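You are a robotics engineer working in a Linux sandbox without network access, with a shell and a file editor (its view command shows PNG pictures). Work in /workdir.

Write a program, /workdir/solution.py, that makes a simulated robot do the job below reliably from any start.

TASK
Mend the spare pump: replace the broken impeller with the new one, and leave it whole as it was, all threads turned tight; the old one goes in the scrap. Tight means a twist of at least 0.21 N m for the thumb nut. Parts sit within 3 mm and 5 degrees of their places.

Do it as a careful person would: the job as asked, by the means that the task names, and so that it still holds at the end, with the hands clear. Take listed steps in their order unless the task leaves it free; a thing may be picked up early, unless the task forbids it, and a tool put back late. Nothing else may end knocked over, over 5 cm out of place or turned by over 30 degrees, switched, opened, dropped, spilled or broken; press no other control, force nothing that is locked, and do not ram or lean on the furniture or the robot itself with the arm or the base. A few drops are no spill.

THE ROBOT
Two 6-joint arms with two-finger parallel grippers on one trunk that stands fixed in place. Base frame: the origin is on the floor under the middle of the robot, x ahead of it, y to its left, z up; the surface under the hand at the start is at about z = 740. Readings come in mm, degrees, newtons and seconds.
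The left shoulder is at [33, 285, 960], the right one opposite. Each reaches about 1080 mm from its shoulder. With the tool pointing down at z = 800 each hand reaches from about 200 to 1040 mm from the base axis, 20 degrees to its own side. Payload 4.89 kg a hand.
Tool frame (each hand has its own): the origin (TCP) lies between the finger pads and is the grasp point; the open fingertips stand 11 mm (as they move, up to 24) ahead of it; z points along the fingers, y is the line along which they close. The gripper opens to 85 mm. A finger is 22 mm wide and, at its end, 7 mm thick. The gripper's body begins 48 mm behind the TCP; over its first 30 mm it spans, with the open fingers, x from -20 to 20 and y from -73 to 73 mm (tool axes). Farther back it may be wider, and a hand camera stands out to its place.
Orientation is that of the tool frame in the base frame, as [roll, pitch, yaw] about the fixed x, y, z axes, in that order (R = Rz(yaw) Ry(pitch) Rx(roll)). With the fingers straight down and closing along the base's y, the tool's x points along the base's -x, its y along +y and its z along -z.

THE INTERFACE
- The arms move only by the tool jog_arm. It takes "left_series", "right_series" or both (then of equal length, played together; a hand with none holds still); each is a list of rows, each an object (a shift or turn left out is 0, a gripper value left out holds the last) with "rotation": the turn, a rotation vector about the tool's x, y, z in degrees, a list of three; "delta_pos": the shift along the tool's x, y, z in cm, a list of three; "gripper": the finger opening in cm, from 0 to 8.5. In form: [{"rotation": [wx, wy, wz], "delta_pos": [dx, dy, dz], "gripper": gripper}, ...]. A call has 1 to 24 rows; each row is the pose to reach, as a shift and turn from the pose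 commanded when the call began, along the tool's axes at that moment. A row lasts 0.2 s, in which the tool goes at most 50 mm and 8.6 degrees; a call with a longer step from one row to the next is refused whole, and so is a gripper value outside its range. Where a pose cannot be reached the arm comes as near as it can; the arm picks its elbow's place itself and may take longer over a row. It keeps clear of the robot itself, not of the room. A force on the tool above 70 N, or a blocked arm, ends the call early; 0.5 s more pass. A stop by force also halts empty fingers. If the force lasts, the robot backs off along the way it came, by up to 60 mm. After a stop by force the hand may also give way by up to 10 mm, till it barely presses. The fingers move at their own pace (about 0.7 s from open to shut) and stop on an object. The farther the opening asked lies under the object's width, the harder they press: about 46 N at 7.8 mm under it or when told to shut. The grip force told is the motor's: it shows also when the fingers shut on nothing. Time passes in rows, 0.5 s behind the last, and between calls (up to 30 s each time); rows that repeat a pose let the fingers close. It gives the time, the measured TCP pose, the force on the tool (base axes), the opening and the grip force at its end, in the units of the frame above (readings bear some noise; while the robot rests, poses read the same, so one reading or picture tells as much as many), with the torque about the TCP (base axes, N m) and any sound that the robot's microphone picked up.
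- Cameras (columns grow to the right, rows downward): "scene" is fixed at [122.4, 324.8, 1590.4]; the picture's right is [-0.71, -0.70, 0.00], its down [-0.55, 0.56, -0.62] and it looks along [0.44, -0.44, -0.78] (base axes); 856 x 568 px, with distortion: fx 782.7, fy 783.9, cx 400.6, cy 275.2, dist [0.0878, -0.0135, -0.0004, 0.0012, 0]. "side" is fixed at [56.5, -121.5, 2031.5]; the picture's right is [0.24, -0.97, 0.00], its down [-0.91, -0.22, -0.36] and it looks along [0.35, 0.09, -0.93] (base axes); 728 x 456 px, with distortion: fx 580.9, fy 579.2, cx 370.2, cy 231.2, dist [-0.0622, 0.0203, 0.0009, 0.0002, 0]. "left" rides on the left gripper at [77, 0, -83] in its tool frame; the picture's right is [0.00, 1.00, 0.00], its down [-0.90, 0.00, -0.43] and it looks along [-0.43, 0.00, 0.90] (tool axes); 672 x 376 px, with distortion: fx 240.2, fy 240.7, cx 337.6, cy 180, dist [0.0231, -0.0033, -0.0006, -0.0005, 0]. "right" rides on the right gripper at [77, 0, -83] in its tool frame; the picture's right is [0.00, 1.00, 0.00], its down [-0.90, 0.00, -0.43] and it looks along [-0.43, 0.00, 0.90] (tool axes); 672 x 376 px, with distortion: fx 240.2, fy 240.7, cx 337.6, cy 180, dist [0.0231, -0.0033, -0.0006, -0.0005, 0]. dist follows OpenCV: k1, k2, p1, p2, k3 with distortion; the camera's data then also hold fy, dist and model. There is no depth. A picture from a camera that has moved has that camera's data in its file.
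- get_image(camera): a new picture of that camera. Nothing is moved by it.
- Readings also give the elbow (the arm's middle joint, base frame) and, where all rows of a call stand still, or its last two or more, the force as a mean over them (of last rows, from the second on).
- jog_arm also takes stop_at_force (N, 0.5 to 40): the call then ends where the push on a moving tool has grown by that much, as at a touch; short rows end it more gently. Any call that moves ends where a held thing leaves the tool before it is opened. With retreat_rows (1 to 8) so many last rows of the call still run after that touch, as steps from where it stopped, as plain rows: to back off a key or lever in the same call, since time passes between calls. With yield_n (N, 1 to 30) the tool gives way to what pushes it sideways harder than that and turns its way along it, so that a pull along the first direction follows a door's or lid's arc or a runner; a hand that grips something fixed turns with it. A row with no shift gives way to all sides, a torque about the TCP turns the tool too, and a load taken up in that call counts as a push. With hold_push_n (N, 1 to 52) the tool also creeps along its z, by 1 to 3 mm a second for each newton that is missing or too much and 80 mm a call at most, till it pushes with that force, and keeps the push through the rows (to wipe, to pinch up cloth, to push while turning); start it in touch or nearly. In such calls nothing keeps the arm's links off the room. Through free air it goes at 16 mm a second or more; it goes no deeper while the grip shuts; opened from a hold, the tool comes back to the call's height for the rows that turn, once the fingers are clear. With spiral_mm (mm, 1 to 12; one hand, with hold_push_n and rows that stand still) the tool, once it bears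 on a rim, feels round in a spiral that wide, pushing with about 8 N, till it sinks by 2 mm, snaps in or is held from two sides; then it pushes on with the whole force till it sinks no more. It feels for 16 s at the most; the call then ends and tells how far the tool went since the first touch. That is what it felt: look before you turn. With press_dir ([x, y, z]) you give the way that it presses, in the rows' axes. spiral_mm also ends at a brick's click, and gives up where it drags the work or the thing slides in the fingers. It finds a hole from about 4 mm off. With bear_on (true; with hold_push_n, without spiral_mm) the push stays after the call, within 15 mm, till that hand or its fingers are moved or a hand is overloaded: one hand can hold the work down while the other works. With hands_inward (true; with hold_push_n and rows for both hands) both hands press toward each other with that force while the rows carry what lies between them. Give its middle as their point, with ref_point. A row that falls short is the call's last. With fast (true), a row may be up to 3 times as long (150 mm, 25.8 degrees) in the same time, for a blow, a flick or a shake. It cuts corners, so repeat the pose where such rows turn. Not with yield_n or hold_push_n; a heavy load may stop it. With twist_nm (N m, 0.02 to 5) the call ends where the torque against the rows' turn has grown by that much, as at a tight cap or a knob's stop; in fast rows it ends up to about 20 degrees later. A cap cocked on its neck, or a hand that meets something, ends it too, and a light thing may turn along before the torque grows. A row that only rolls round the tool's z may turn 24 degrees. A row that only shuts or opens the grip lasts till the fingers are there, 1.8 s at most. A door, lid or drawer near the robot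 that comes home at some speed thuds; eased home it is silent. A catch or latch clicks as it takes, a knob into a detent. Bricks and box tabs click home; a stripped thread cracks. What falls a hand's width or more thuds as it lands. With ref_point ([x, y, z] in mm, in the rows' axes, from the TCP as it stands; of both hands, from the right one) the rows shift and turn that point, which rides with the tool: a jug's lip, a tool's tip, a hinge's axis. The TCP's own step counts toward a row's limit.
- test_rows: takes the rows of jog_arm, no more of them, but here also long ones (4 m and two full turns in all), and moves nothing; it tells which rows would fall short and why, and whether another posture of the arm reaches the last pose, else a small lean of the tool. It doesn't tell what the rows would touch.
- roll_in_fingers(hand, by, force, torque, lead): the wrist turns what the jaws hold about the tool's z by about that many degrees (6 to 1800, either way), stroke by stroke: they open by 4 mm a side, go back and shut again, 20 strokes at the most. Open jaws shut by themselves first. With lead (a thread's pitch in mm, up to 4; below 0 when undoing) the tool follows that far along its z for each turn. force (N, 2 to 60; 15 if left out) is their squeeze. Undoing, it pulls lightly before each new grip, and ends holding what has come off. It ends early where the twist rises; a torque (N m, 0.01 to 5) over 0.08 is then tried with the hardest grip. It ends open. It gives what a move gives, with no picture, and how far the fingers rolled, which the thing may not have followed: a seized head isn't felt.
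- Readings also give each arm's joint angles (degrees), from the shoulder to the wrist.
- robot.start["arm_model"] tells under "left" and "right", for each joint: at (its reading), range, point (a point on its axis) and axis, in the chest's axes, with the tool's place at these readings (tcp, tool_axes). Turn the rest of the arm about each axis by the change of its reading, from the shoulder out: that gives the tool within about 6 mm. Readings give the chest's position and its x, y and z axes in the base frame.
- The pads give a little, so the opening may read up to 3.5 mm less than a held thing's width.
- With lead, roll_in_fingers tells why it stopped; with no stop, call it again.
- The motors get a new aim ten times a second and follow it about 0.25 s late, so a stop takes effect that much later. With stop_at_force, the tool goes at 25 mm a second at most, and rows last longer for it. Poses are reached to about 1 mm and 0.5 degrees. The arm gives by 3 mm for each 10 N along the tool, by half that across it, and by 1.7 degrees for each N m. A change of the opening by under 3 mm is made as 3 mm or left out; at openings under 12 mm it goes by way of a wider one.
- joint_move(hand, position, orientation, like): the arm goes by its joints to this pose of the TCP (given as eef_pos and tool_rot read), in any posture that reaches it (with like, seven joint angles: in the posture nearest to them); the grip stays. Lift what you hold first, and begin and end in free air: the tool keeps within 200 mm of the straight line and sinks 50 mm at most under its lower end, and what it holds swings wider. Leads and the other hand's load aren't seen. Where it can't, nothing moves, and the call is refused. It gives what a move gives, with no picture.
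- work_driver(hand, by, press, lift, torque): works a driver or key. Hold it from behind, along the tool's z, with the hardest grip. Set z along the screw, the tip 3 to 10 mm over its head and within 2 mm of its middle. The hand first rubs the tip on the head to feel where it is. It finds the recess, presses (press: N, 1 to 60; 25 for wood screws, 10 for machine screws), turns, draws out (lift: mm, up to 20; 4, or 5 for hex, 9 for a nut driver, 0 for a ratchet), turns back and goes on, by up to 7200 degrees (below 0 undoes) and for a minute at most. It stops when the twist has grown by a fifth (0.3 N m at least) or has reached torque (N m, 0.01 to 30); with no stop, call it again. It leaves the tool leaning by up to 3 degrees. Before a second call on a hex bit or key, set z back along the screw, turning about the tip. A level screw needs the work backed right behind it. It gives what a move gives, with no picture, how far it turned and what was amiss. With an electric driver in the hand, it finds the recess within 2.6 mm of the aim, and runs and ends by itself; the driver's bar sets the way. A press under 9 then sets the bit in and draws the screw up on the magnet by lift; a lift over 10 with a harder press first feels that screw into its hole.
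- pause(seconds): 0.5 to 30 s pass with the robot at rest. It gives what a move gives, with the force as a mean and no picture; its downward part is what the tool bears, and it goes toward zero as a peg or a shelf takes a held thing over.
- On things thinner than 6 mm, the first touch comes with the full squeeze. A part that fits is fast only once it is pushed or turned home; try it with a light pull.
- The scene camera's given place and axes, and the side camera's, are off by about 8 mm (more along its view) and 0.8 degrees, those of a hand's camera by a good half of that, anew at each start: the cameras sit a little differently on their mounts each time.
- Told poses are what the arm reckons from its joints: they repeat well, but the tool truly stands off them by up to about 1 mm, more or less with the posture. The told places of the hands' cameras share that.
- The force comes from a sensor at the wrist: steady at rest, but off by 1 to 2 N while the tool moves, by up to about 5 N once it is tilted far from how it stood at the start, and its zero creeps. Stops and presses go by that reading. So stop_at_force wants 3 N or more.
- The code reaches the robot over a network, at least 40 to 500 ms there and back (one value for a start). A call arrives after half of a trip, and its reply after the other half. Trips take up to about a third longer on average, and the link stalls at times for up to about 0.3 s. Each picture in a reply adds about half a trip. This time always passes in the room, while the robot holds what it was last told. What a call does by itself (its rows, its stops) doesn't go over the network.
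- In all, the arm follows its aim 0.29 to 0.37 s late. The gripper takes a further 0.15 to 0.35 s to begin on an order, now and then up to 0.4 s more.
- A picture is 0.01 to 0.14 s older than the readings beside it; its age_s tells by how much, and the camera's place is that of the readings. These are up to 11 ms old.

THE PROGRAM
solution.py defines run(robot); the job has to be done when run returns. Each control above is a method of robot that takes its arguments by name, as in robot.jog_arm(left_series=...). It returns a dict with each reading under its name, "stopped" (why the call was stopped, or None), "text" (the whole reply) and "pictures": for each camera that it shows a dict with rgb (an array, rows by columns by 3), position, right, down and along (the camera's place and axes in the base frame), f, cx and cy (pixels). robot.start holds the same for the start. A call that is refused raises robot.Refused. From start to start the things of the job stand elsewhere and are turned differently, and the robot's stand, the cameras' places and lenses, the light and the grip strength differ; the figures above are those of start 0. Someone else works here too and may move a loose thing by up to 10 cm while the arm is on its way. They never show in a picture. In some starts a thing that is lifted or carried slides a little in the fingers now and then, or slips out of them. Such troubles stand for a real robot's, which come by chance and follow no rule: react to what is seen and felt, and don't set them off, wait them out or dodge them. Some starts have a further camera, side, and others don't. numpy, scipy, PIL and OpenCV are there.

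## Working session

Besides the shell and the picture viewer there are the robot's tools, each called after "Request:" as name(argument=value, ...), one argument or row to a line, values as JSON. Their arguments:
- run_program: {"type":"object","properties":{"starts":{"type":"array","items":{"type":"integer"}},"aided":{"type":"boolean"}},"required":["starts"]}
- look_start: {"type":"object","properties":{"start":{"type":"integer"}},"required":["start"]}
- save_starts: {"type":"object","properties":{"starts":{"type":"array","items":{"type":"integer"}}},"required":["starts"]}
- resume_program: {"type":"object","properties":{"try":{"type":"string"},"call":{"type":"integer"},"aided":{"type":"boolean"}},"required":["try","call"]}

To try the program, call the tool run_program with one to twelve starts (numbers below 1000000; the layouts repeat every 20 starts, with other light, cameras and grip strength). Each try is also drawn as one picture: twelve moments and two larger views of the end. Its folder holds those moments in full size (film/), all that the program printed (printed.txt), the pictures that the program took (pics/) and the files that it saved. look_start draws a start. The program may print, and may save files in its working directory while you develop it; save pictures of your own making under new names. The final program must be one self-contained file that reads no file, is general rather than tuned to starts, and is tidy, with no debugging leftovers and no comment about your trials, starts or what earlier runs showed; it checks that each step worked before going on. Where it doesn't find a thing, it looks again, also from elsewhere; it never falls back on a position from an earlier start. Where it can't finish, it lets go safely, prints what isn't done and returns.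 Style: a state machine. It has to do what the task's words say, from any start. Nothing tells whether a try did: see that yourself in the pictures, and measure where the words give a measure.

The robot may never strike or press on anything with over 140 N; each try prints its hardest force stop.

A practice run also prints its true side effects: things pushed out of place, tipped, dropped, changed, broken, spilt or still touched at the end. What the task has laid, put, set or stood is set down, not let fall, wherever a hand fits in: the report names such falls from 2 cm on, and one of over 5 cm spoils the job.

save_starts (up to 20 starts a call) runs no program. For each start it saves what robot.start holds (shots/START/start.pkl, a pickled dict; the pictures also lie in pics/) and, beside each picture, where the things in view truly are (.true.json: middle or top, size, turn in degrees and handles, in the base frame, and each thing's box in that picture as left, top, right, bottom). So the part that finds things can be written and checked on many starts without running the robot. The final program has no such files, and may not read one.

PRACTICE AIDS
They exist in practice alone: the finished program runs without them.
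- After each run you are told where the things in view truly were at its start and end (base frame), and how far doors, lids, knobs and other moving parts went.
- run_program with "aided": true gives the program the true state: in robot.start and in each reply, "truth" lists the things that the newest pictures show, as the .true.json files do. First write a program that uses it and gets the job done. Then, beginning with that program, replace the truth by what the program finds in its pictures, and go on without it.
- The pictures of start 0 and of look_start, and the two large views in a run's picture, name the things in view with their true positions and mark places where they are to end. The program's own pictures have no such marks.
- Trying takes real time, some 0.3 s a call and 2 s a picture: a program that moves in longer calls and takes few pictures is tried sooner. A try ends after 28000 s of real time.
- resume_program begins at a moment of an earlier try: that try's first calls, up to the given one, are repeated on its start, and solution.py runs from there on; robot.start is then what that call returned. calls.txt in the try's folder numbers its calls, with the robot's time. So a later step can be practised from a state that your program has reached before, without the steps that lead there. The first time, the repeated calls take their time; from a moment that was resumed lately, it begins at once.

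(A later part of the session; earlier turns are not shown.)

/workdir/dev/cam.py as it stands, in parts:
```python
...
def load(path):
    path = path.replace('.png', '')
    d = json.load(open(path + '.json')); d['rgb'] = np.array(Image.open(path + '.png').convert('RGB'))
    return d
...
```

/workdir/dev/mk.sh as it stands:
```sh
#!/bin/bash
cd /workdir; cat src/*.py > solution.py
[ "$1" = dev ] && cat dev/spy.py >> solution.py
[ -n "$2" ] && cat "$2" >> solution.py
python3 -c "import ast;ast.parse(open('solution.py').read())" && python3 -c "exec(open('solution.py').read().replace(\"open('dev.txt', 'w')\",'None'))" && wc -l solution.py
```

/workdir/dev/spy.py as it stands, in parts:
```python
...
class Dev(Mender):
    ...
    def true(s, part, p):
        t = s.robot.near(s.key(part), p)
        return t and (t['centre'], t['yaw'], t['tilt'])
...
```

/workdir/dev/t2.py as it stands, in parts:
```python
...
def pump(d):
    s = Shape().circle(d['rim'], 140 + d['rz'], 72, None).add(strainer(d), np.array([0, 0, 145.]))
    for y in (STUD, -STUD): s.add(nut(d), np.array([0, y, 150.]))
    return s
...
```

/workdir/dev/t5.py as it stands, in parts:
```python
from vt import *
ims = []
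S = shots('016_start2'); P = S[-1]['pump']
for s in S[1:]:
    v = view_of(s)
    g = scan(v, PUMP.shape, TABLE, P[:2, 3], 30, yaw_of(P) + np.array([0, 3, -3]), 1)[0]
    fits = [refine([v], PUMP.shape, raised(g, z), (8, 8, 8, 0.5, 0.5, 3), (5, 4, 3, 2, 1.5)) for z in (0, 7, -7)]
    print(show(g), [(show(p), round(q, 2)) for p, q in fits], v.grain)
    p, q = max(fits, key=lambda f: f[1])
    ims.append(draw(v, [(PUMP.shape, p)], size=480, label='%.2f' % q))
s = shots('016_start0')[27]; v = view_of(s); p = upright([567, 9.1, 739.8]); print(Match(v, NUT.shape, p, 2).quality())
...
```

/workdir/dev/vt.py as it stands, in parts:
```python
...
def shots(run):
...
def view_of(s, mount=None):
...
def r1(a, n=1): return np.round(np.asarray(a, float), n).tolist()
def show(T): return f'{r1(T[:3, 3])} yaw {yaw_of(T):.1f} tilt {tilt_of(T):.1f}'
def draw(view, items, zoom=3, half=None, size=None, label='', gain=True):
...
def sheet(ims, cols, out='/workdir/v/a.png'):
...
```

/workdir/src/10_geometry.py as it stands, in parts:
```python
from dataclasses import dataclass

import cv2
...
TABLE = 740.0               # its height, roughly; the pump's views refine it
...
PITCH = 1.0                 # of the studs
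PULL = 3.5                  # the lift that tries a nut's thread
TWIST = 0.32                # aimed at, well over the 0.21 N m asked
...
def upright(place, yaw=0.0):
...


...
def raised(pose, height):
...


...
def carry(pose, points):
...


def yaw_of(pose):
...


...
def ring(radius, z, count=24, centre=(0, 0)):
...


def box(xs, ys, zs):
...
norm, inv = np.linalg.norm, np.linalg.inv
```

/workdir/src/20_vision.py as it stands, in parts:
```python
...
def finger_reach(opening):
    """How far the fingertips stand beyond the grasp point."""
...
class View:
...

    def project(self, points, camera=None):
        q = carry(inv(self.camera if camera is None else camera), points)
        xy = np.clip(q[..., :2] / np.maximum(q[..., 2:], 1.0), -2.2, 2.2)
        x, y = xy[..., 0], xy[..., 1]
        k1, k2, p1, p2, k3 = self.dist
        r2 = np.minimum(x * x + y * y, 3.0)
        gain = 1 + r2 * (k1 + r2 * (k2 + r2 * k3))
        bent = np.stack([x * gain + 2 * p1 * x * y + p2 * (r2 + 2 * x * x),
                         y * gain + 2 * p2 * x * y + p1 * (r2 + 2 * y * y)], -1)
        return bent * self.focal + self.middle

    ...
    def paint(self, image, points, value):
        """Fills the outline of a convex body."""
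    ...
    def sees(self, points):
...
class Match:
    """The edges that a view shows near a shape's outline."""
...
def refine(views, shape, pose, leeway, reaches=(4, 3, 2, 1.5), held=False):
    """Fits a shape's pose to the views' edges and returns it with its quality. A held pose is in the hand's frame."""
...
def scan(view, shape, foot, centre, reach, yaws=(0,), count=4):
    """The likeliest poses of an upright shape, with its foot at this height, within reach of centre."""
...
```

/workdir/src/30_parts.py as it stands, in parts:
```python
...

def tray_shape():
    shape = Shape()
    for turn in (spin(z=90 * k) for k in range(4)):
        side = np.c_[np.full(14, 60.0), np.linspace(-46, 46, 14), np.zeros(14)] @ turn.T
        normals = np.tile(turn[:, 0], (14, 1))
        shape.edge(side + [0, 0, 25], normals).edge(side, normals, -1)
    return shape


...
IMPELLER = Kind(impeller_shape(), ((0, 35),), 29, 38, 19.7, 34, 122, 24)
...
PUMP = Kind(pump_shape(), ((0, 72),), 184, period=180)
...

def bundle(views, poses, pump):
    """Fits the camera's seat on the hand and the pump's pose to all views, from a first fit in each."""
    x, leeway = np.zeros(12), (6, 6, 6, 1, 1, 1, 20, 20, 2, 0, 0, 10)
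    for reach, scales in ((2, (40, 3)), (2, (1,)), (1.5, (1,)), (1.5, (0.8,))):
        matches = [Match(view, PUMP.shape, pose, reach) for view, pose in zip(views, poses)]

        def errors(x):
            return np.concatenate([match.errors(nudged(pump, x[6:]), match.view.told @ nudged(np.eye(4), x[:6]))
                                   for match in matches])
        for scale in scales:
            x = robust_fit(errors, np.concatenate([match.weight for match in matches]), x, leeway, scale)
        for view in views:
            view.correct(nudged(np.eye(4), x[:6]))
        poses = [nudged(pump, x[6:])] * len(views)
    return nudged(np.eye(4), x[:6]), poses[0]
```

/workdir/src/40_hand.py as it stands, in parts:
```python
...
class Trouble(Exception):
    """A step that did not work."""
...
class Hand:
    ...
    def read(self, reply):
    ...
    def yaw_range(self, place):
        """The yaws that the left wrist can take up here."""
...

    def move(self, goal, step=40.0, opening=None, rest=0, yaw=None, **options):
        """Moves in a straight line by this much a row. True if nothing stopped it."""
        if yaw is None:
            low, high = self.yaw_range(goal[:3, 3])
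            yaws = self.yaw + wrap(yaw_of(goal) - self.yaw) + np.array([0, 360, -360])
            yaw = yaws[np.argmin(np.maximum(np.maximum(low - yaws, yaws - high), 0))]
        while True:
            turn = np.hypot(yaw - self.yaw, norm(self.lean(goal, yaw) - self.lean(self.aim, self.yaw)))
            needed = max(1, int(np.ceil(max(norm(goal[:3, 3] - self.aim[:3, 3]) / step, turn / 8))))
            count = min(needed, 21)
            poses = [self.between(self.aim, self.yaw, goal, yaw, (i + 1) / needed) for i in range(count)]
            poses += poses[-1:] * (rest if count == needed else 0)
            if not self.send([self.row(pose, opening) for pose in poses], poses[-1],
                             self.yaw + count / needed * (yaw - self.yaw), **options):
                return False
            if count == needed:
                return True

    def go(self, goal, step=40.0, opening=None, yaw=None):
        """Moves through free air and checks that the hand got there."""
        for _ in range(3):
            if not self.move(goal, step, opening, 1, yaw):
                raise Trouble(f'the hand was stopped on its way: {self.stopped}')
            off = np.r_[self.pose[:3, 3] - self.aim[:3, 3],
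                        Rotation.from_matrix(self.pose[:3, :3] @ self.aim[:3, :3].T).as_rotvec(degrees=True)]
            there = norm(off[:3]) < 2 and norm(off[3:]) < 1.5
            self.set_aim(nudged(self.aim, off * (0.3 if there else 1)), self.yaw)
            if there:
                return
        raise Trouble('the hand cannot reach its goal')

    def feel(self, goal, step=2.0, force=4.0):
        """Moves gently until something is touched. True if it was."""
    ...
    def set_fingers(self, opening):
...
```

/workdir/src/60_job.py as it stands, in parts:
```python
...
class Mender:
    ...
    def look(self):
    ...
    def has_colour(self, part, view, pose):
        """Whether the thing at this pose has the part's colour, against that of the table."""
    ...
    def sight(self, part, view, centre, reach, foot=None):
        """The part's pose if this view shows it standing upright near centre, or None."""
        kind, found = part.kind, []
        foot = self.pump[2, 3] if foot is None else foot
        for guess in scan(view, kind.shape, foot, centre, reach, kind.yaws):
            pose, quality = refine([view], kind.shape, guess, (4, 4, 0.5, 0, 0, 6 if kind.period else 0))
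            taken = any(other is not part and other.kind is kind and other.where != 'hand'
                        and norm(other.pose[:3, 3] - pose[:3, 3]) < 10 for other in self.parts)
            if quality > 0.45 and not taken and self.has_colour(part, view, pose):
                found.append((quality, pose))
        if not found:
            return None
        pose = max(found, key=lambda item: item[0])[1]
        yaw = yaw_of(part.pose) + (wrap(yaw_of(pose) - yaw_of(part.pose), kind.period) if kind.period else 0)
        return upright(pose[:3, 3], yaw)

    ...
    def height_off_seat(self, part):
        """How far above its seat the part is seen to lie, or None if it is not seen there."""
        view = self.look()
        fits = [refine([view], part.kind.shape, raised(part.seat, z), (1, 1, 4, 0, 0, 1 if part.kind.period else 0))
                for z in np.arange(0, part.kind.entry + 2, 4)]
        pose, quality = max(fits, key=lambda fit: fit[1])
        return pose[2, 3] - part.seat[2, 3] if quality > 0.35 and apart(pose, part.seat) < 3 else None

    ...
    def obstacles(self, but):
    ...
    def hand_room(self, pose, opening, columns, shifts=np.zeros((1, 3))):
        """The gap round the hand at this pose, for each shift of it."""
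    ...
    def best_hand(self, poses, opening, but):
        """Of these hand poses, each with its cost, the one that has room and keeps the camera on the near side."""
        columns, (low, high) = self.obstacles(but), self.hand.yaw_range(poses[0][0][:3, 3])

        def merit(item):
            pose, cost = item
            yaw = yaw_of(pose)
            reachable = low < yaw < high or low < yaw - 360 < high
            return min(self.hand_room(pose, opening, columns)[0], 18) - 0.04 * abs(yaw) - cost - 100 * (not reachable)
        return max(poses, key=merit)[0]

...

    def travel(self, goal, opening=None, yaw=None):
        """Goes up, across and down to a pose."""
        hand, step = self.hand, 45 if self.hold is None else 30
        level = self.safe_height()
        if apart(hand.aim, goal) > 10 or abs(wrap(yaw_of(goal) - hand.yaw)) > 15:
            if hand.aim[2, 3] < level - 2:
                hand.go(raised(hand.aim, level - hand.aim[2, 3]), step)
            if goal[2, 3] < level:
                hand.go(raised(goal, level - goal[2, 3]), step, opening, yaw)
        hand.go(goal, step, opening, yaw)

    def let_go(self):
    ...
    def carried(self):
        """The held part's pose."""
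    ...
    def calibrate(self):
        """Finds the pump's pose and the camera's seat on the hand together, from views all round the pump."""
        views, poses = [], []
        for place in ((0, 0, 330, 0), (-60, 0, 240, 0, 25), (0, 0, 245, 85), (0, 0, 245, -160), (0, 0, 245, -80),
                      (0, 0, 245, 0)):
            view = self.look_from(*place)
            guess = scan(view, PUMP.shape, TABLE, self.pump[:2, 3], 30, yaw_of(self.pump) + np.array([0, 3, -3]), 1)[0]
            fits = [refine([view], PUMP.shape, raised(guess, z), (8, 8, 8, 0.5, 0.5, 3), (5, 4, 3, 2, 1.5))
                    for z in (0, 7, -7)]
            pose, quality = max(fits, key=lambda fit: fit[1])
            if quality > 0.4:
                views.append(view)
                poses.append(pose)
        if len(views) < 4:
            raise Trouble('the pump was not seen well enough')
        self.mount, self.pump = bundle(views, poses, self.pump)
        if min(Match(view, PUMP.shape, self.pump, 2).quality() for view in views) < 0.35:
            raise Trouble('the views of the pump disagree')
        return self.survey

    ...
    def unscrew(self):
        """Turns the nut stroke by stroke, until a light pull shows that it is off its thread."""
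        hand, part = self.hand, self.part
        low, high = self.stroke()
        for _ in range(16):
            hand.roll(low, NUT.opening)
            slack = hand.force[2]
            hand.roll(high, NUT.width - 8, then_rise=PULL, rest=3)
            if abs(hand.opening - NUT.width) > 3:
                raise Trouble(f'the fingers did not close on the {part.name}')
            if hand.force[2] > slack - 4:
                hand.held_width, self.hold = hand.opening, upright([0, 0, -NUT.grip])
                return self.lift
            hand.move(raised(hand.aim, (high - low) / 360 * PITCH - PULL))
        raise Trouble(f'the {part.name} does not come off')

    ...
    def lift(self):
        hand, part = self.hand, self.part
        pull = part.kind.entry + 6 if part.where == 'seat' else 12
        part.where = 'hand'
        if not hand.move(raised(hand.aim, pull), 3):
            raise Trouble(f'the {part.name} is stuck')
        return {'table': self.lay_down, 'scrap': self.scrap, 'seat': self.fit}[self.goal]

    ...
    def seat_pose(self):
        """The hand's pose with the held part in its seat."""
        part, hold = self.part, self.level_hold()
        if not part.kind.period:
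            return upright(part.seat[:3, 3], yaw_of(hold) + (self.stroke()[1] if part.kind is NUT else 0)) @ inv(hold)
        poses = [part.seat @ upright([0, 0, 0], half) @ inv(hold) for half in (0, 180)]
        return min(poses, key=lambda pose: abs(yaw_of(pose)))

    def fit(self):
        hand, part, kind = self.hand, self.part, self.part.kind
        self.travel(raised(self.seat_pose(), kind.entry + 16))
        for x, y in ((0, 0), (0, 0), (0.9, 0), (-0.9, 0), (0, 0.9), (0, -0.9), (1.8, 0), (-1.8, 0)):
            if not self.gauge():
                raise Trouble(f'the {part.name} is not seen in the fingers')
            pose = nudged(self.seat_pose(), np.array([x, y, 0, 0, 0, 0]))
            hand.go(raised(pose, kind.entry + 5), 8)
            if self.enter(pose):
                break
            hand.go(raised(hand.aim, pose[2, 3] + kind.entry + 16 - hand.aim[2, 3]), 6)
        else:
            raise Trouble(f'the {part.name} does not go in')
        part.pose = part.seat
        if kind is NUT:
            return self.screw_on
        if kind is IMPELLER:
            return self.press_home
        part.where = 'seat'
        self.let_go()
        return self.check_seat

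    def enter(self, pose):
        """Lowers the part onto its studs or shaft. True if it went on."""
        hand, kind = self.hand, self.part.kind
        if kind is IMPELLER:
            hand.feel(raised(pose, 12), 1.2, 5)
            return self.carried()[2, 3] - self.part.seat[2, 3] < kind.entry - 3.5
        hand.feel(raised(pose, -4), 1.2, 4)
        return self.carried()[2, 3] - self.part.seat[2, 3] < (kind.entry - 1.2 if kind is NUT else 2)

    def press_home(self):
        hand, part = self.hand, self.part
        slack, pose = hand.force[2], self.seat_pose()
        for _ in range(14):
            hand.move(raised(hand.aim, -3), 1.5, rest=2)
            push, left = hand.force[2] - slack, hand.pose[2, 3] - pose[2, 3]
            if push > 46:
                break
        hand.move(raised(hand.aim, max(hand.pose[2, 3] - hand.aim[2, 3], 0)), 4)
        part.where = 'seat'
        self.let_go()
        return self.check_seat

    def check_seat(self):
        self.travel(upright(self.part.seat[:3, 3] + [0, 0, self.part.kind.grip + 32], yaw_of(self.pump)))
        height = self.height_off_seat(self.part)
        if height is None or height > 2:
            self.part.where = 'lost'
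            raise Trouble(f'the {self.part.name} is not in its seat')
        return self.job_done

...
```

```bash
cd /workdir && python3 - <<'E'
import json,glob,numpy as np
for s in range(20):
    T={}
    for f in glob.glob(f'shots/{s}/pics/*.true.json'):
        d=json.load(open(f)); d=d if isinstance(d,list) else d.get('things',d)
        for t in d: T.setdefault(t['name'],t)
    p=np.array(T['pump cover']['centre'][:2])
    L=T.get('leaflet'); I=T['new impeller']; R=T['scrap tray']
    print(s,p,'leaf',L and ((np.array(L['centre'][:2])-p).tolist(),L['size'],L['yaw']),'imp',(np.array(I['centre'][:2])-p).tolist(),'tray',(np.array(R['centre'][:2])-p).tolist(),R['yaw'])
E
grep -v '^      \.' runs/016_start2/dev.txt | cut -c1-200; python3 dev/t5.py
```

```text
0 [520.  10.] leaf ([240.0, -90.0], [420.0, 193.0, 265.0], -89.0) imp [55.0, 155.0] tray [5.0, -192.0] -107.0
1 [420.  10.] leaf ([237.0, -180.0], [420.0, 193.0, 265.0], -88.0) imp [131.0, 165.0] tray [42.0, -196.0] -94.0
2 [420.  10.] leaf ([246.0, -145.0], [420.0, 193.0, 265.0], -89.0) imp [-109.0, 178.0] tray [64.0, -200.0] -92.0
3 [420.  10.] leaf ([238.0, -219.0], [420.0, 193.0, 265.0], -88.0) imp [63.0, 187.0] tray [-40.0, -209.0] -86.0
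0 0.0 find_pump None
3 5.3 calibrate None
!! SETBACK 16 31.6 calibrate None the pump was not seen well enough [('new impeller', [311.0, 188.0, 754.0], 123.0, 0), ('pump cover', [420.0, 10.0, 890.0], -90.0, 0), ('intake strainer', [420.0, 10.0
[419.3, 14.4, 740.0] yaw -0.1 tilt 0.0 [('[421.8, 14.7, 728.3] yaw -0.1 tilt 0.3', 0.82), ('[421.7, 14.7, 728.4] yaw -0.1 tilt 0.3', 0.82), ('[421.8, 14.7, 728.3] yaw -0.1 tilt 0.3', 0.82)] 2.1203349590301515
[412.9, 10.3, 740.0] yaw -0.1 tilt 0.0 [('[414.3, 10.3, 739.4] yaw 1.1 tilt 0.1', 0.33), ('[417.4, 9.5, 743.0] yaw 1.6 tilt 0.2', 0.26), ('[412.0, 10.3, 737.7] yaw -3.3 tilt 0.1', 0.24)] 2.29423246383667
[416.9, 4.6, 740.0] yaw -0.1 tilt 0.0 [('[416.0, 4.5, 739.9] yaw -0.1 tilt 0.3', 0.34), ('[416.1, 4.4, 740.1] yaw -0.1 tilt 0.2', 0.34), ('[415.9, 4.6, 739.8] yaw -0.2 tilt 0.3', 0.35)] 1.8102683782577516
[421.1, 11.6, 740.0] yaw 2.9 tilt 0.0 [('[418.0, 6.2, 728.7] yaw -0.0 tilt 0.1', 0.81), ('[419.6, 8.5, 731.7] yaw 0.9 tilt 0.4', 0.52), ('[418.0, 6.2, 728.7] yaw -0.0 tilt 0.1', 0.81)] 1.9603904247283936
[422.5, 17.2, 740.0] yaw -0.1 tilt 0.0 [('[422.3, 17.5, 739.5] yaw -0.4 tilt 0.1', 0.36), ('[422.4, 17.5, 739.6] yaw -0.4 tilt 0.0', 0.36), ('[422.4, 17.4, 739.5] yaw -0.4 tilt 0.1', 0.36)] 1.8422759532928468
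[416.9, 17.2, 740.0] yaw -0.1 tilt 0.0 [('[422.0, 14.1, 729.3] yaw -0.0 tilt 0.2', 0.76), ('[418.2, 19.4, 739.9] yaw -0.6 tilt 0.2', 0.33), ('[421.7, 14.2, 729.9] yaw 0.3 tilt 0.1', 0.63)] 2.064941382408142
0.5451246388590154Traceback (most recent call last):
  File "<stdin>", line 8, in <module>
KeyError: 'scrap tray'
```

```bash
cd /workdir && python3 - <<'E'
import json,glob,numpy as np
for s in range(20):
    T={}
    for f in glob.glob(f'shots/{s}/pics/*.true.json'):
        d=json.load(open(f)); d=d if isinstance(d,list) else d.get('things',d)
        for t in d: T.setdefault(t['name'],t)
    p=np.array(T['pump cover']['centre'][:2])
    L=T.get('leaflet'); I=T.get('new impeller'); R=T.get('scrap tray')
    print(s,p,'leaf',L and ((np.array(L['centre'][:2])-p).tolist(),L['size'][:2],L['yaw']),'imp',I and (np.array(I['centre'][:2])-p).tolist(),'tray',R and (np.array(R['centre'][:2])-p).tolist(), [n for n in T if 'brick' not in n and 'plate' not in n and n not in ('leaflet','new impeller','scrap tray','pump cover','thumb nut','intake strainer')])
E
python3 -c "
import sys; sys.path.insert(0,'/workdir/dev')
from vt import *
S=shots('016_start0')
sheet([cv2.resize(draw(view_of(S[i]),[],zoom=1),None,fx=1.1,fy=1.1) for i in (0,7,8,10)],2)"
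```

```text
0 [520.  10.] leaf ([240.0, -90.0], [420.0, 193.0], -89.0) imp [55.0, 155.0] tray [5.0, -192.0] ['scrap']
1 [420.  10.] leaf ([237.0, -180.0], [420.0, 193.0], -88.0) imp [131.0, 165.0] tray [42.0, -196.0] ['scrap']
2 [420.  10.] leaf ([246.0, -145.0], [420.0, 193.0], -89.0) imp [-109.0, 178.0] tray [64.0, -200.0] ['scrap']
3 [420.  10.] leaf ([238.0, -219.0], [420.0, 193.0], -88.0) imp [63.0, 187.0] tray [-40.0, -209.0] ['scrap']
4 [470.  60.] leaf ([242.0, -75.0], [420.0, 193.0], -87.0) imp [-2.0, 205.0] tray None ['scrap']
5 [420.  10.] leaf ([234.0, -138.0], [420.0, 193.0], -90.0) imp [78.0, 166.0] tray [13.0, -202.0] ['scrap']
6 [520.  10.] leaf ([230.0, -98.0], [420.0, 193.0], -89.0) imp [-42.0, 223.0] tray [23.0, -200.0] ['scrap']
7 [420. -40.] leaf ([235.0, -101.0], [420.0, 193.0], -90.0) imp [-3.0, 192.0] tray [18.0, -184.0] ['scrap']
8 [520. -90.] leaf ([240.0, -177.0], [420.0, 193.0], -90.0) imp [-131.0, 115.0] tray [-60.0, -197.0] ['scrap']
9 [420.  10.] leaf ([251.0, -128.0], [420.0, 193.0], -89.0) imp [61.0, 148.0] tray [17.0, -193.0] ['scrap']
10 [470.  10.] leaf ([251.0, -102.0], [420.0, 193.0], -92.0) imp [22.0, 179.0] tray [0.0, -213.0] ['scrap']
11 [420.  10.] leaf ([244.0, -156.0], [420.0, 193.0], -91.0) imp [-126.0, 169.0] tray [-3.0, -188.0] ['scrap']
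12 [470.  60.] leaf ([246.0, -192.0], [420.0, 193.0], -90.0) imp [-133.0, 101.0] tray [-1.0, -206.0] ['scrap']
13 [520.  10.] leaf ([230.0, -123.0], [420.0, 193.0], -91.0) imp [47.0, 189.0] tray [-8.0, -205.0] ['scrap']
14 [420.  10.] leaf ([245.0, -76.0], [420.0, 193.0], -89.0) imp [55.0, 183.0] tray None ['scrap']
15 [420.  10.] leaf ([254.0, -120.0], [420.0, 193.0], -90.0) imp [80.0, 175.0] tray [51.0, -177.0] ['scrap']
16 [470. -40.] leaf ([245.0, -179.0], [420.0, 193.0], -89.0) imp [57.0, 160.0] tray [52.0, -213.0] ['scrap']
17 [420.  10.] leaf ([248.0, -64.0], [420.0, 193.0], -92.0) imp [60.0, 176.0] tray None ['scrap']
18 [420.  10.] leaf ([250.0, -134.0], [420.0, 193.0], -89.0) imp [174.0, 160.0] tray [56.0, -187.0] ['scrap']
19 [420.  10.] leaf ([240.0, -130.0], [420.0, 193.0], -93.0) imp [32.0, 173.0] tray None ['scrap']
```

View /workdir/v/a.png

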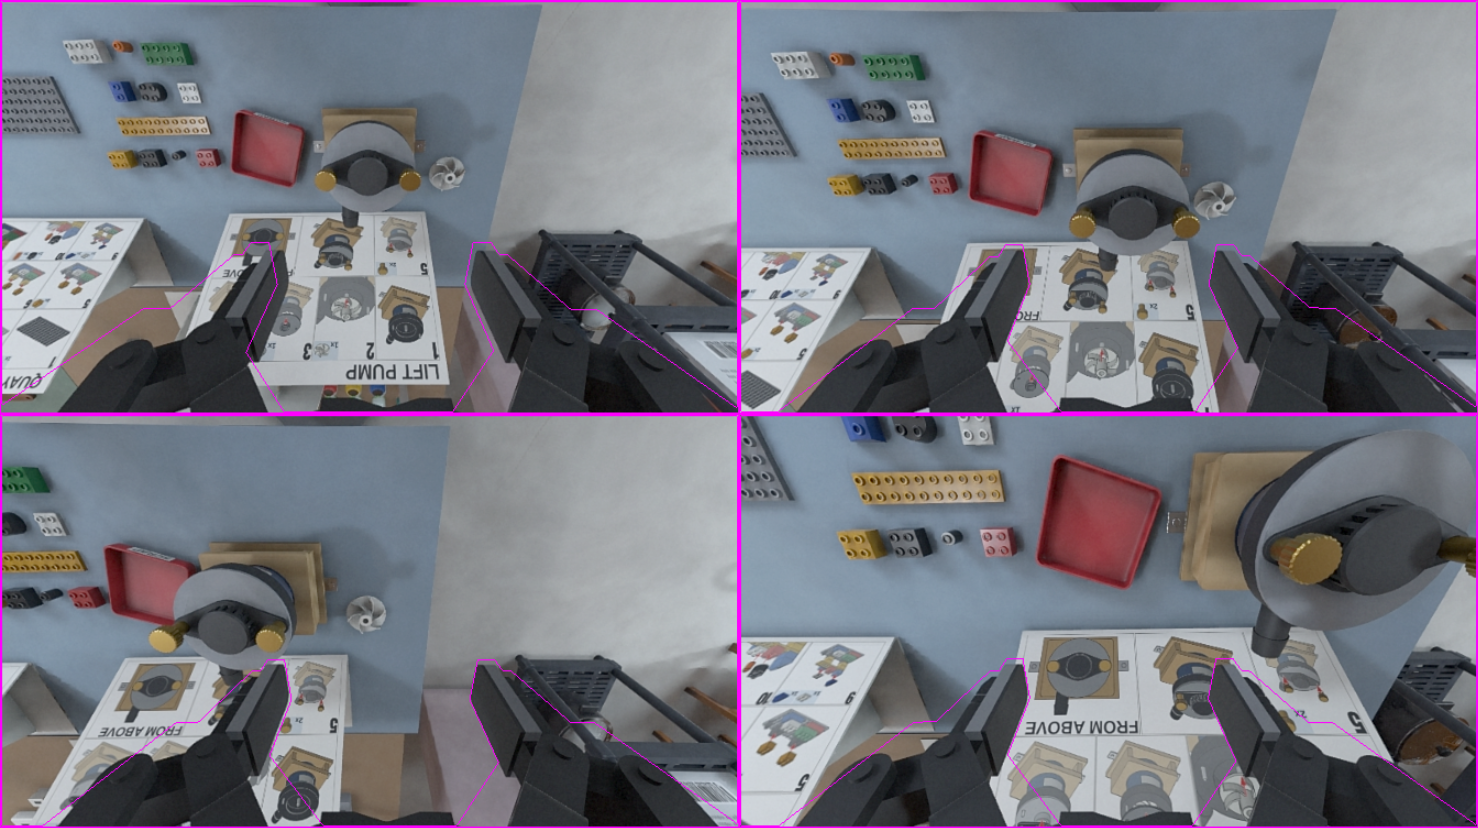

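```bash
cd /workdir && python3 - <<'E'
import re
def sub(path, old, new, n=1):
    s=open(path).read(); assert s.count(old)>=1, old; open(path,'w').write(s.replace(old,new) if n==0 else s.replace(old,new,n))
G,V,P,H,T,J=[f'src/{n}.py' for n in '10_geometry 20_vision 30_parts 40_hand 50_table 60_job'.split()]
sub(G,'PULL = 3.5 ','PULL = 6.0 ')
sub(G,'from dataclasses import dataclass\n','from copy import copy\nfrom dataclasses import dataclass\n')
sub(V,'''    def project(self, points, camera=None):''','''    def without(self, bodies):
        """The same view with these convex bodies masked too."""
        view = copy(self)
        view.clear = self.clear.copy()
        for body in bodies:
            view.paint(view.clear, body, 0)
        return view

    def project(self, points, camera=None):''')
sub(P,'''def tray_shape():''','''def pump_bodies(pump):
    """Convex bodies that fill the pump and its stand."""
    return [carry(pump, body) for body in (np.r_[ring(60, 62), ring(69, 135), ring(69, 146), ring(29, 170)],
                                           box((-62, 62), (-82, 82), (0, 62)))]


def tray_shape():''')
sub(P,'''def bundle(views, poses, pump):''','''def spot_pump(view, centre, reach, yaws):
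    """The pump's pose as one view shows it, and its quality. The camera's distance may be well off."""
    guesses = [guess for z in (0, 10, -10) for guess in scan(view, PUMP.shape, TABLE + z, centre, reach, yaws, 2)]
    return max((refine([view], PUMP.shape, guess, (8, 8, 8, 0.5, 0.5, 4), (5, 4, 3, 2, 1.5)) for guess in guesses),
               key=lambda fit: fit[1])


def bundle(views, poses, pump):''')
sub(J,'''            view = self.look()
            fits = [refine([view], PUMP.shape, guess, (5, 5, 6, 0, 0, 5), (5, 4, 3, 2, 1.5))
                    for guess in scan(view, PUMP.shape, TABLE, (x, y), 170, PUMP.yaws)]
            pose, quality = max(fits, key=lambda fit: fit[1])
''','''            pose, quality = spot_pump(self.look(), (x, y), 170, PUMP.yaws)
''')
sub(J,'''            guess = scan(view, PUMP.shape, TABLE, self.pump[:2, 3], 30, yaw_of(self.pump) + np.array([0, 3, -3]), 1)[0]
            fits = [refine([view], PUMP.shape, raised(guess, z), (8, 8, 8, 0.5, 0.5, 3), (5, 4, 3, 2, 1.5))
                    for z in (0, 7, -7)]
            pose, quality = max(fits, key=lambda fit: fit[1])
''','''            pose, quality = spot_pump(view, self.pump[:2, 3], 30, yaw_of(self.pump) + np.array([0, 3, -3]))
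''')
sub(J,'''        foot = self.pump[2, 3] if foot is None else foot
''','''        foot, view = self.pump[2, 3] if foot is None else foot, view.without(pump_bodies(self.pump))
''')
sub(J,'''            if quality > 0.45 and not taken and self.has_colour(part, view, pose):''','''            shown = view.sees(carry(pose, kind.shape.points)).mean()
            if quality > 0.45 and shown > 0.4 and not taken and self.has_colour(part, view, pose):''')
sub(H,'''    def go(self, goal, step=40.0, opening=None, yaw=None):
        """Moves through free air and checks that the hand got there."""
        for _ in range(3):
            if not self.move(goal, step, opening, 1, yaw):''','''    def go(self, goal, step=40.0, opening=None, **options):
        """Moves through free air and checks that the hand got there."""
        for _ in range(3):
            if not self.move(goal, step, opening, 1, **options):''')
sub(J,'''    def travel(self, goal, opening=None, yaw=None):
        """Goes up, across and down to a pose."""''','''    def travel(self, goal, opening=None):
        """Goes up, across and, ready to stop at a touch, down to a pose."""''')
sub(J,'''                hand.go(raised(goal, level - goal[2, 3]), step, opening, yaw)
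        hand.go(goal, step, opening, yaw)''','''                hand.go(raised(goal, level - goal[2, 3]), step, opening)
        guard = {'stop_at_force': 8} if goal[2, 3] < min(level, hand.aim[2, 3]) - 1 else {}
        hand.go(goal, step, opening, **guard)''')
sub(J,'if hand.force[2] > slack - 4:','if hand.force[2] > slack - 5:')
sub(J,'''        poses = [part.seat @ upright([0, 0, 0], half) @ inv(hold) for half in (0, 180)]
        return min(poses, key=lambda pose: abs(yaw_of(pose)))''','''        pose = part.seat @ inv(hold)
        return pose if self.hand.can_turn_to(pose) else part.seat @ upright([0, 0, 0], 180) @ inv(hold)''')
sub(H,'''    def move(self, goal,''','''    def can_turn_to(self, pose):
        low, high = self.yaw_range(pose[:3, 3])
        return (yaw_of(pose) - low) % 360 < high - low

    def move(self, goal,''')
sub(J,'''        columns, (low, high) = self.obstacles(but), self.hand.yaw_range(poses[0][0][:3, 3])

        def merit(item):
            pose, cost = item
            yaw = yaw_of(pose)
            reachable = low < yaw < high or low < yaw - 360 < high
            return min(self.hand_room(pose, opening, columns)[0], 18) - 0.04 * abs(yaw) - cost - 100 * (not reachable)
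''','''        columns = self.obstacles(but)

        def merit(item):
            pose, cost = item
            room = min(self.hand_room(pose, opening, columns)[0], 18)
            return room - 0.04 * abs(yaw_of(pose)) - cost - 100 * (not self.hand.can_turn_to(pose))
''')
s=open(J).read()
a=s.index('    def press_home(self):'); b=s.index('    def check_seat(self):')
s=s[:a]+'''    def press_home(self):
        """Pushes the impeller down its shaft with the shut fingertips."""
        hand, part = self.hand, self.part
        top = upright(part.seat[:3, 3] + [0, 0, IMPELLER.height + finger_reach(0)], hand.yaw)
        self.travel(raised(top, IMPELLER.entry + 8))
        hand.set_fingers(0)
        if not hand.feel(raised(top, -5), 2.5, 4):
            raise Trouble(f'the {part.name} is not on its shaft')
        hand.move(hand.aim, rest=11, hold_push_n=48)
        height = hand.pose[2, 3] - top[2, 3]
        hand.go(raised(hand.aim, 25), 8)
        if abs(height) > 2.5:
            raise Trouble(f'the {part.name} does not go home')
        return self.check_seat

'''+s[b:]
s=s.replace('''        if kind is IMPELLER:
            return self.press_home
        part.where = 'seat'
        self.let_go()
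        return self.check_seat
''','''        part.where = 'seat'
        self.let_go()
        return self.press_home if kind is IMPELLER else self.check_seat
''')
s=s.replace('''            hand.feel(raised(pose, 12), 1.2, 5)
''','''            if hand.feel(raised(pose, kind.entry - 5), 1.2, 5) and self.carried()[2, 3] - self.part.seat[2, 3] > kind.entry - 3.5:
                return False
            hand.feel(raised(pose, -2), 3, 12)
''')
s=s.replace("self.travel(upright(self.part.seat[:3, 3] + [0, 0, self.part.kind.grip + 32], yaw_of(self.pump)))","self.travel(upright(self.part.seat[:3, 3] + [0, 0, self.part.kind.grip + 50], yaw_of(self.pump)), 85)")
s=s.replace('''        if not hand.move(raised(hand.aim, pull), 3):
            raise Trouble(f'the {part.name} is stuck')''','''        if hand.feel(raised(hand.aim, pull), 3, 10 if part.kind is not IMPELLER else 40):
            raise Trouble(f'the {part.name} is stuck')''')
open(J,'w').write(s)
E
cat > dev/t5.py <<'E'
from vt import *
for run in ('016_start2','016_start0'):
    S = shots(run); P = S[6]['pump']; vs=[]; ps=[]
    t=time.time(); p,q=spot_pump(view_of(S[0]),(470,20),170,PUMP.yaws); print('first',show(p),q,time.time()-t)
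    for s in S[1:7]:
        v = view_of(s); t=time.time()
        p,q=spot_pump(v,P[:2,3],30,yaw_of(P)+np.array([0,3,-3])); print(show(p),round(q,2),round(time.time()-t,2)); vs.append(v); ps.append(p)
    m,p=bundle(vs,ps,P); print(show(p),r1(m[:3,3]),[round(Match(v,PUMP.shape,p,2).quality(),2) for v in vs])
E
python3 dev/t5.py; dev/mk.sh dev
```

```text
first [420.9, 14.8, 727.3] yaw -0.1 tilt 0.2 0.7482695564781869 1.4854974746704102
[421.8, 14.7, 728.3] yaw -0.1 tilt 0.3 0.82 0.13
[426.9, 14.1, 730.3] yaw -0.3 tilt 0.4 0.69 0.16
[416.2, 13.2, 729.5] yaw -0.0 tilt 0.2 0.75 0.17
[418.0, 6.3, 728.7] yaw -0.1 tilt 0.1 0.81 0.16
[423.2, 7.8, 729.0] yaw -0.3 tilt 0.1 0.78 0.18
[422.2, 13.8, 729.1] yaw -0.2 tilt 0.2 0.77 0.17
[419.6, 10.5, 740.3] yaw -0.3 tilt 0.0 [-2.7, 0.7, -11.5] [0.8, 0.66, 0.74, 0.81, 0.75, 0.77]
first [524.1, 14.1, 733.1] yaw 0.1 tilt 0.1 0.8580969734945167 1.4888417720794678
[523.9, 14.3, 734.6] yaw 0.2 tilt 0.0 0.83 0.14
[525.3, 14.1, 736.7] yaw 0.1 tilt 0.4 0.8 0.16
[515.6, 13.6, 735.1] yaw 0.1 tilt 0.3 0.82 0.17
[517.6, 3.4, 734.9] yaw 0.2 tilt 0.4 0.84 0.17
[524.6, 6.0, 735.0] yaw -0.0 tilt 0.2 0.84 0.17
[523.7, 14.2, 735.0] yaw 0.0 tilt 0.2 0.85 0.17
[519.9, 9.8, 739.8] yaw -0.2 tilt 0.0 [-3.3, -2.6, -6.2] [0.82, 0.77, 0.81, 0.82, 0.82, 0.84]
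1204 solution.py
```

Request:
run_program(
  starts=[0,2],
  aided=true,
)

```text
start 0: the program ran to its end; ended at 797 s after 363 calls; force stops 0; side effects: none; picture: runs/017_start0/film.png
truly, at the start (base frame, mm): new impeller middle [575.0, 165.0, 754.0], turned 178.0 degrees; pump cover middle [520.0, 10.0, 890.0], turned -90.0 degrees; intake strainer middle [520.0, 10.0, 897.0], turned -90.0 degrees; thumb nut middle [520.0, 66.0, 907.0], turned -90.0 degrees; thumb nut middle [520.0, -46.0, 907.0], turned -90.0 degrees; scrap top [525.0, -182.0, 744.0], turned -107.0 degrees; scrap tray middle [525.0, -182.0, 752.0], turned -107.0 degrees; red two-by-two brick middle [541.0, -299.0, 752.0], turned 91.0 degrees; black round brick middle [536.0, -354.0, 752.0], turned 87.0 degrees; white two-by-two building plate middle [426.0, -303.0, 745.0], turned 91.0 degrees; yellow two-by-ten building plate middle [483.0, -367.0, 745.0], turned -88.0 degrees; black round brick middle [425.0, -361.0, 752.0], turned 85.0 degrees; leaflet middle [760.0, -80.0, 873.0], turned -89.0 degrees; green two-by-four brick middle [368.0, -318.0, 752.0], turned -89.0 degrees; black two-by-two brick middle [543.0, -405.0, 752.0], turned 92.0 degrees; blue two-by-two sloped brick middle [425.0, -419.0, 752.0], turned -89.0 degrees
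truly, at the end (base frame, mm): 
left thumb nut: table
right thumb nut: table
strainer: table
cover: table
Setback: the broken impeller is not in the tray.
Setback: the broken impeller is no longer where it was.
Setback: the broken impeller is no longer where it was.
broken impeller: scrap
new impeller: seat
cover: seat
strainer: seat
Setback: the part left the fingers.
right thumb nut: seat
Setback: the left thumb nut is no longer where it was.
Setback: the left thumb nut is no longer where it was.
Setback: the left thumb nut is no longer where it was.

start 2: the program ran to its end; ended at 996 s after 425 calls; force stops 0; side effects: none; picture: runs/017_start2/film.png
truly, at the start (base frame, mm): new impeller middle [311.0, 188.0, 754.0], turned 123.0 degrees; pump cover middle [420.0, 10.0, 890.0], turned -90.0 degrees; intake strainer middle [420.0, 10.0, 897.0], turned -90.0 degrees; thumb nut middle [420.0, 66.0, 907.0], turned -90.0 degrees; thumb nut middle [420.0, -46.0, 907.0], turned -90.0 degrees; scrap top [484.0, -190.0, 744.0], turned -92.0 degrees; leaflet middle [666.0, -135.0, 873.0], turned -89.0 degrees; scrap tray middle [484.0, -190.0, 752.0], turned -92.0 degrees; red two-by-two brick middle [441.0, -299.0, 752.0], turned 91.0 degrees; black round brick middle [436.0, -354.0, 752.0], turned 87.0 degrees; black two-by-two brick middle [443.0, -405.0, 752.0], turned 92.0 degrees; yellow two-by-ten building plate middle [383.0, -367.0, 745.0], turned -88.0 degrees; white two-by-two building plate middle [326.0, -303.0, 745.0], turned 91.0 degrees; black round brick middle [325.0, -361.0, 752.0], turned 85.0 degrees; yellow two-by-two brick middle [445.0, -462.0, 752.0], turned -89.0 degrees; green two-by-four brick middle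 [268.0, -318.0, 752.0], turned -89.0 degrees
truly, at the end (base frame, mm): new impeller middle [420.0, 10.0, 876.0], turned 121.0 degrees; pump cover middle [420.0, 10.0, 890.0], turned -90.0 degrees; intake strainer middle [420.0, 10.0, 897.0], turned -90.0 degrees; thumb nut middle [420.0, 66.0, 907.0], turned -10.0 degrees; thumb nut middle [420.0, -46.0, 907.0], turned -16.0 degrees; broken impeller middle [483.0, -189.0, 758.0], turned -88.0 degrees; scrap top [484.0, -190.0, 744.0], turned -92.0 degrees; yellow two-by-two brick middle [445.0, -462.0, 752.0], turned -89.0 degrees; leaflet middle [666.0, -135.0, 873.0], turned -89.0 degrees; blue two-by-two sloped brick middle [325.0, -419.0, 752.0], turned -89.0 degrees; scrap tray middle [484.0, -190.0, 752.0], turned -92.0 degrees; black two-by-two brick middle [443.0, -405.0, 752.0], turned 92.0 degrees; grey base plate middle [351.0, -623.0, 745.0], turned 90.0 degrees; white two-by-three brick middle [267.0, -443.0, 752.0], turned -87.0 degrees; black round brick middle [325.0, -361.0, 752.0], turned 85.0 degrees; yellow two-by-ten building plate middle [383.0, -367.0, 745.0], turned -88.0 degrees
left thumb nut: table
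right thumb nut: table
strainer: table
cover: table
Setback: the broken impeller is not in the tray.
Setback: the broken impeller is not in the tray.
broken impeller: scrap
new impeller: seat
cover: seat
strainer: seat
right thumb nut: seat
left thumb nut: seat
right thumb nut: tight
left thumb nut: tight
The pump is mended.
```

```bash
cd /workdir && cat > dev/d.sh <<'E'
#!/bin/bash
# d.sh run [from] [to] [v]
f=/workdir/runs/$1/dev.txt
awk -v a=${2:-0} -v b=${3:-9999} -v v=${4:-0} '{ if ($1 ~ /^[0-9]+$/) n=$1; else if ($1=="." ) n=$2; if (n>=a && n<=b && (v || $1!=".")) print }' $f | sed -e 's/\.0\([],]\)/\1/g' -e 's/, /,/g' -e 's/^ *//' | cut -c1-${W:-190}
E
chmod +x dev/d.sh; dev/d.sh 017_start2 | grep -v next_job
```

```text
0 0.0 find_pump None
3 5.3 calibrate None
pump [419.6,10.5,740.2] yaw -0.3 tilt 0.0 mount [-2.7,0.7,-11.5] [-0.41 -0.17  0.05] true {'name': 'pump cover','centre': [420,10,890],'size': [136,136,21],'yaw': -90,'tilt': 0,'foot_top_z':
16 33.1 survey None
sight 9 new impeller False true ([311,188,754],123,0)
sight 10 new impeller [310,188.6,740.2] yaw -0.0 tilt 0.0 true ([311,188,754],123,0)
sight 11 scrap tray [480.7,-187.2,740.1] yaw -2.7 tilt 0.0 true ([484,-190,752],-92,0)
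spot [-168,112]
30 51.9 grasp left thumb nut
33 58.7 unscrew left thumb nut
56 137.2 lift left thumb nut
57 139.4 lay_down left thumb nut
gauge 14 True left thumb nut [1.4,0,-43.8] yaw -0.0 tilt 1.9 w 28.1 => centre [252.9,122.6,802.4] yaw -0.0 true ([253,122,802],-123,0)
sight 15 left thumb nut [250.7,121.7,740.2] yaw -0.0 tilt 0.0 true ([251,122,757],-123,0)
spot [-112,-120]
72 170.4 grasp right thumb nut
75 177.7 unscrew right thumb nut
98 256.8 lift right thumb nut
99 259.0 lay_down right thumb nut
gauge 18 True right thumb nut [0.5,-0,-44.3] yaw -0.0 tilt 0.1 w 27.6 => centre [308.4,-109.9,801.9] yaw 0.3 true ([308,-110,802],-127,0)
sight 19 right thumb nut [306.6,-110.2,740.3] yaw -0.0 tilt 0.0 true ([307,-111,757],-127,0)
spot [-136,0]
114 290.1 grasp strainer
118 300.4 lift strainer
119 303.1 lay_down strainer
gauge 22 True strainer [-0.5,-0.2,-30.6] yaw 0.2 tilt 2.1 w 55.9 => centre [284.3,10.7,797.8] yaw -0.3 true ([284,10,797],-90,0)
sight 23 strainer [284.2,10.9,740.5] yaw -0.3 tilt 0.0 true ([285,10,752],-90,0)
spot [72,176]
134 332.2 grasp cover
138 342.3 lift cover
139 345.3 lay_down cover
gauge 26 True cover [0.2,-0.1,-29.2] yaw -22.5 tilt 0.5 w 36.8 => centre [491,186.8,797] yaw -0.4 true ([492,187,796],-90,0)
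sight 27 cover [491.3,187,740.5] yaw -0.5 tilt 0.0 true ([492,187,751],-90,0)
149 367.6 grasp broken impeller
154 379.9 lift broken impeller
155 383.1 scrap broken impeller
sight 28 scrap tray [482.8,-186.8,740] yaw -2.7 tilt 0.0 true ([484,-190,752],-92,0)
gauge 29 True broken impeller [0.1,-0.3,-39.1] yaw -0.1 tilt 2.0 w 20.8 => centre [484.2,-187.2,802.2] yaw 0.2 true ([483,-188,803],-90,0)
sight 30 broken impeller False true ([483,-187,758],-90,0)
sight 30 scrap tray [484.2,-188.3,740.1] yaw -0.8 tilt 0.0 true ([484,-190,752],-92,0)
!! SETBACK 169 411.2 scrap broken impeller the broken impeller is not in the tray [('new impeller',[311,188,754],123,0),('pump cover',[492,187,751],-90,0),('intake strainer',[285,10,752],-90
171 415.2 locate broken impeller
sight 31 broken impeller [482.7,-186.4,740.3] yaw 0.0 tilt 0.0 true ([483,-187,758],-90,0)
sight 32 broken impeller [485,-186.7,740.4] yaw 0.0 tilt 0.0 true ([483,-187,758],-90,0)
177 428.1 grasp broken impeller
180 434.9 lift broken impeller
181 436.9 scrap broken impeller
sight 33 scrap tray [482.9,-187.7,739.9] yaw -2.1 tilt 0.0 true ([484,-190,752],-92,0)
gauge 34 True broken impeller [-2.3,-0.1,-38.5] yaw -0.2 tilt 2.8 w 20.8 => centre [482.1,-188,805.3] yaw -0.0 true ([481,-189,807],-89,0)
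sight 35 broken impeller False true ([483,-188,758],-89,0)
sight 35 scrap tray [480.8,-188.5,740.3] yaw -1.8 tilt 0.0 true ([484,-190,752],-92,0)
!! SETBACK 195 464.9 scrap broken impeller the broken impeller is not in the tray [('new impeller',[311,188,754],123,0),('pump cover',[492,187,751],-90,0),('intake strainer',[285,10,752],-90
197 468.8 locate broken impeller
sight 36 broken impeller [483.3,-187.3,740.3] yaw -0.0 tilt 0.0 true ([483,-188,758],-89,0)
sight 37 broken impeller [485.7,-187.6,740.3] yaw -0.0 tilt 0.0 true ([483,-188,758],-89,0)
203 481.3 grasp broken impeller
206 487.9 lift broken impeller
207 490.0 scrap broken impeller
sight 38 scrap tray [482.7,-187.5,739.9] yaw -2.3 tilt 0.0 true ([484,-190,752],-92,0)
gauge 39 True broken impeller [-2.5,0,-38.2] yaw -0.2 tilt 2.9 w 20.8 => centre [481.9,-188.3,806.3] yaw -0.0 true ([481,-189,807],-88,0)
sight 40 broken impeller [483,-187.9,744] yaw -0.0 tilt 0.0 true ([483,-189,758],-88,0)
sight 40 scrap tray [481.4,-188.4,740.4] yaw -1.8 tilt 0.0 true ([484,-190,752],-92,0)
221 517.5 locate new impeller
sight 41 new impeller [309.9,188.4,740.2] yaw -0.0 tilt 0.0 true ([311,188,754],123,0)
sight 42 new impeller [310.7,188.1,740.2] yaw -0.0 tilt 0.0 true ([311,188,754],123,0)
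227 532.5 grasp new impeller
230 539.2 lift new impeller
231 541.3 fit new impeller
gauge 43 True new impeller [-0.5,0.1,-36.4] yaw -0.2 tilt 0.3 w 20.4 => centre [418.8,10.7,918.2] yaw -0.5 true ([419,10,917],122,0)
enter new impeller True rel seat [0.2,0,2]
240 560.9 press_home new impeller
246 575.4 check_seat new impeller
off seat 44 0.9016571620516061 ([420,10,876],121,0)
248 577.4 locate cover
sight 45 cover [490.8,187.3,739.7] yaw -0.3 tilt 0.0 true ([492,187,751],-90,0)
sight 46 cover [491,186.9,740.5] yaw -0.6 tilt 0.0 true ([492,187,751],-90,0)
254 592.1 grasp cover
257 599.9 lift cover
258 602.0 fit cover
gauge 47 True cover [-0.2,-0.2,-29.4] yaw -22.5 tilt 0.4 w 36.8 => centre [419.9,10,926.1] yaw -0.3 true ([420,10,925],-90,0)
enter cover True rel seat [0.1,-0.4,1]
266 620.7 check_seat cover
off seat 48 0.01699347843975829 ([420,10,891],-90,0)
270 625.6 locate strainer
sight 49 strainer [284,11.2,740.2] yaw -0.1 tilt 0.0 true ([285,10,752],-90,0)
sight 50 strainer [284.1,11,740.5] yaw -0.3 tilt 0.0 true ([285,10,752],-90,0)
276 639.5 grasp strainer
279 647.5 lift strainer
280 649.5 fit strainer
gauge 51 True strainer [-0.4,-0.2,-30.7] yaw 0.1 tilt 2.3 w 55.9 => centre [419.6,10,928.2] yaw -0.3 true ([420,10,928],-90,0)
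enter strainer True rel seat [-0.2,-0.4,0.5]
288 667.1 check_seat strainer
off seat 52 -0.47123875936063087 ([420,10,897],-90,0)
290 668.6 locate right thumb nut
sight 53 right thumb nut [306.7,-109.8,740.2] yaw -0.0 tilt 0.0 true ([307,-111,757],-127,0)
sight 54 right thumb nut [306.8,-110.3,740.3] yaw -0.0 tilt 0.0 true ([307,-111,757],-127,0)
296 682.5 grasp right thumb nut
299 689.1 lift right thumb nut
300 691.2 fit right thumb nut
gauge 55 True right thumb nut [-0.3,-0.1,-42.9] yaw -0.1 tilt 0.2 w 27.6 => centre [420.5,-45.8,933] yaw 115.0 true ([420,-46,932],-12,1)
enter right thumb nut True rel seat [0.7,-0.4,7.5]
306 704.7 screw_on right thumb nut
339 801.2 check_seat right thumb nut
off seat 56 1.1235689378299867 ([420,-46,907],0,0)
342 805.9 locate left thumb nut
sight 57 left thumb nut [250.2,122.7,740.2] yaw -0.0 tilt 0.0 true ([251,122,757],-123,0)
sight 58 left thumb nut [251,122,740.2] yaw -0.0 tilt 0.0 true ([251,122,757],-123,0)
347 818.5 grasp left thumb nut
350 825.0 lift left thumb nut
351 827.0 fit left thumb nut
gauge 59 True left thumb nut [-0.2,0.1,-43.9] yaw -0.1 tilt 0.1 w 28.1 => centre [420.1,65,932.6] yaw 114.8 true ([421,65,933],-9,0)
enter left thumb nut True rel seat [-0.2,-0.2,5.8]
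357 840.8 screw_on left thumb nut
390 935.1 check_seat left thumb nut
off seat 60 -0.6558072053870774 ([420,66,907],-5,0)
393 940.0 tighten right thumb nut
408 967.3 tighten left thumb nut
422 991.6 finish left thumb nut
```

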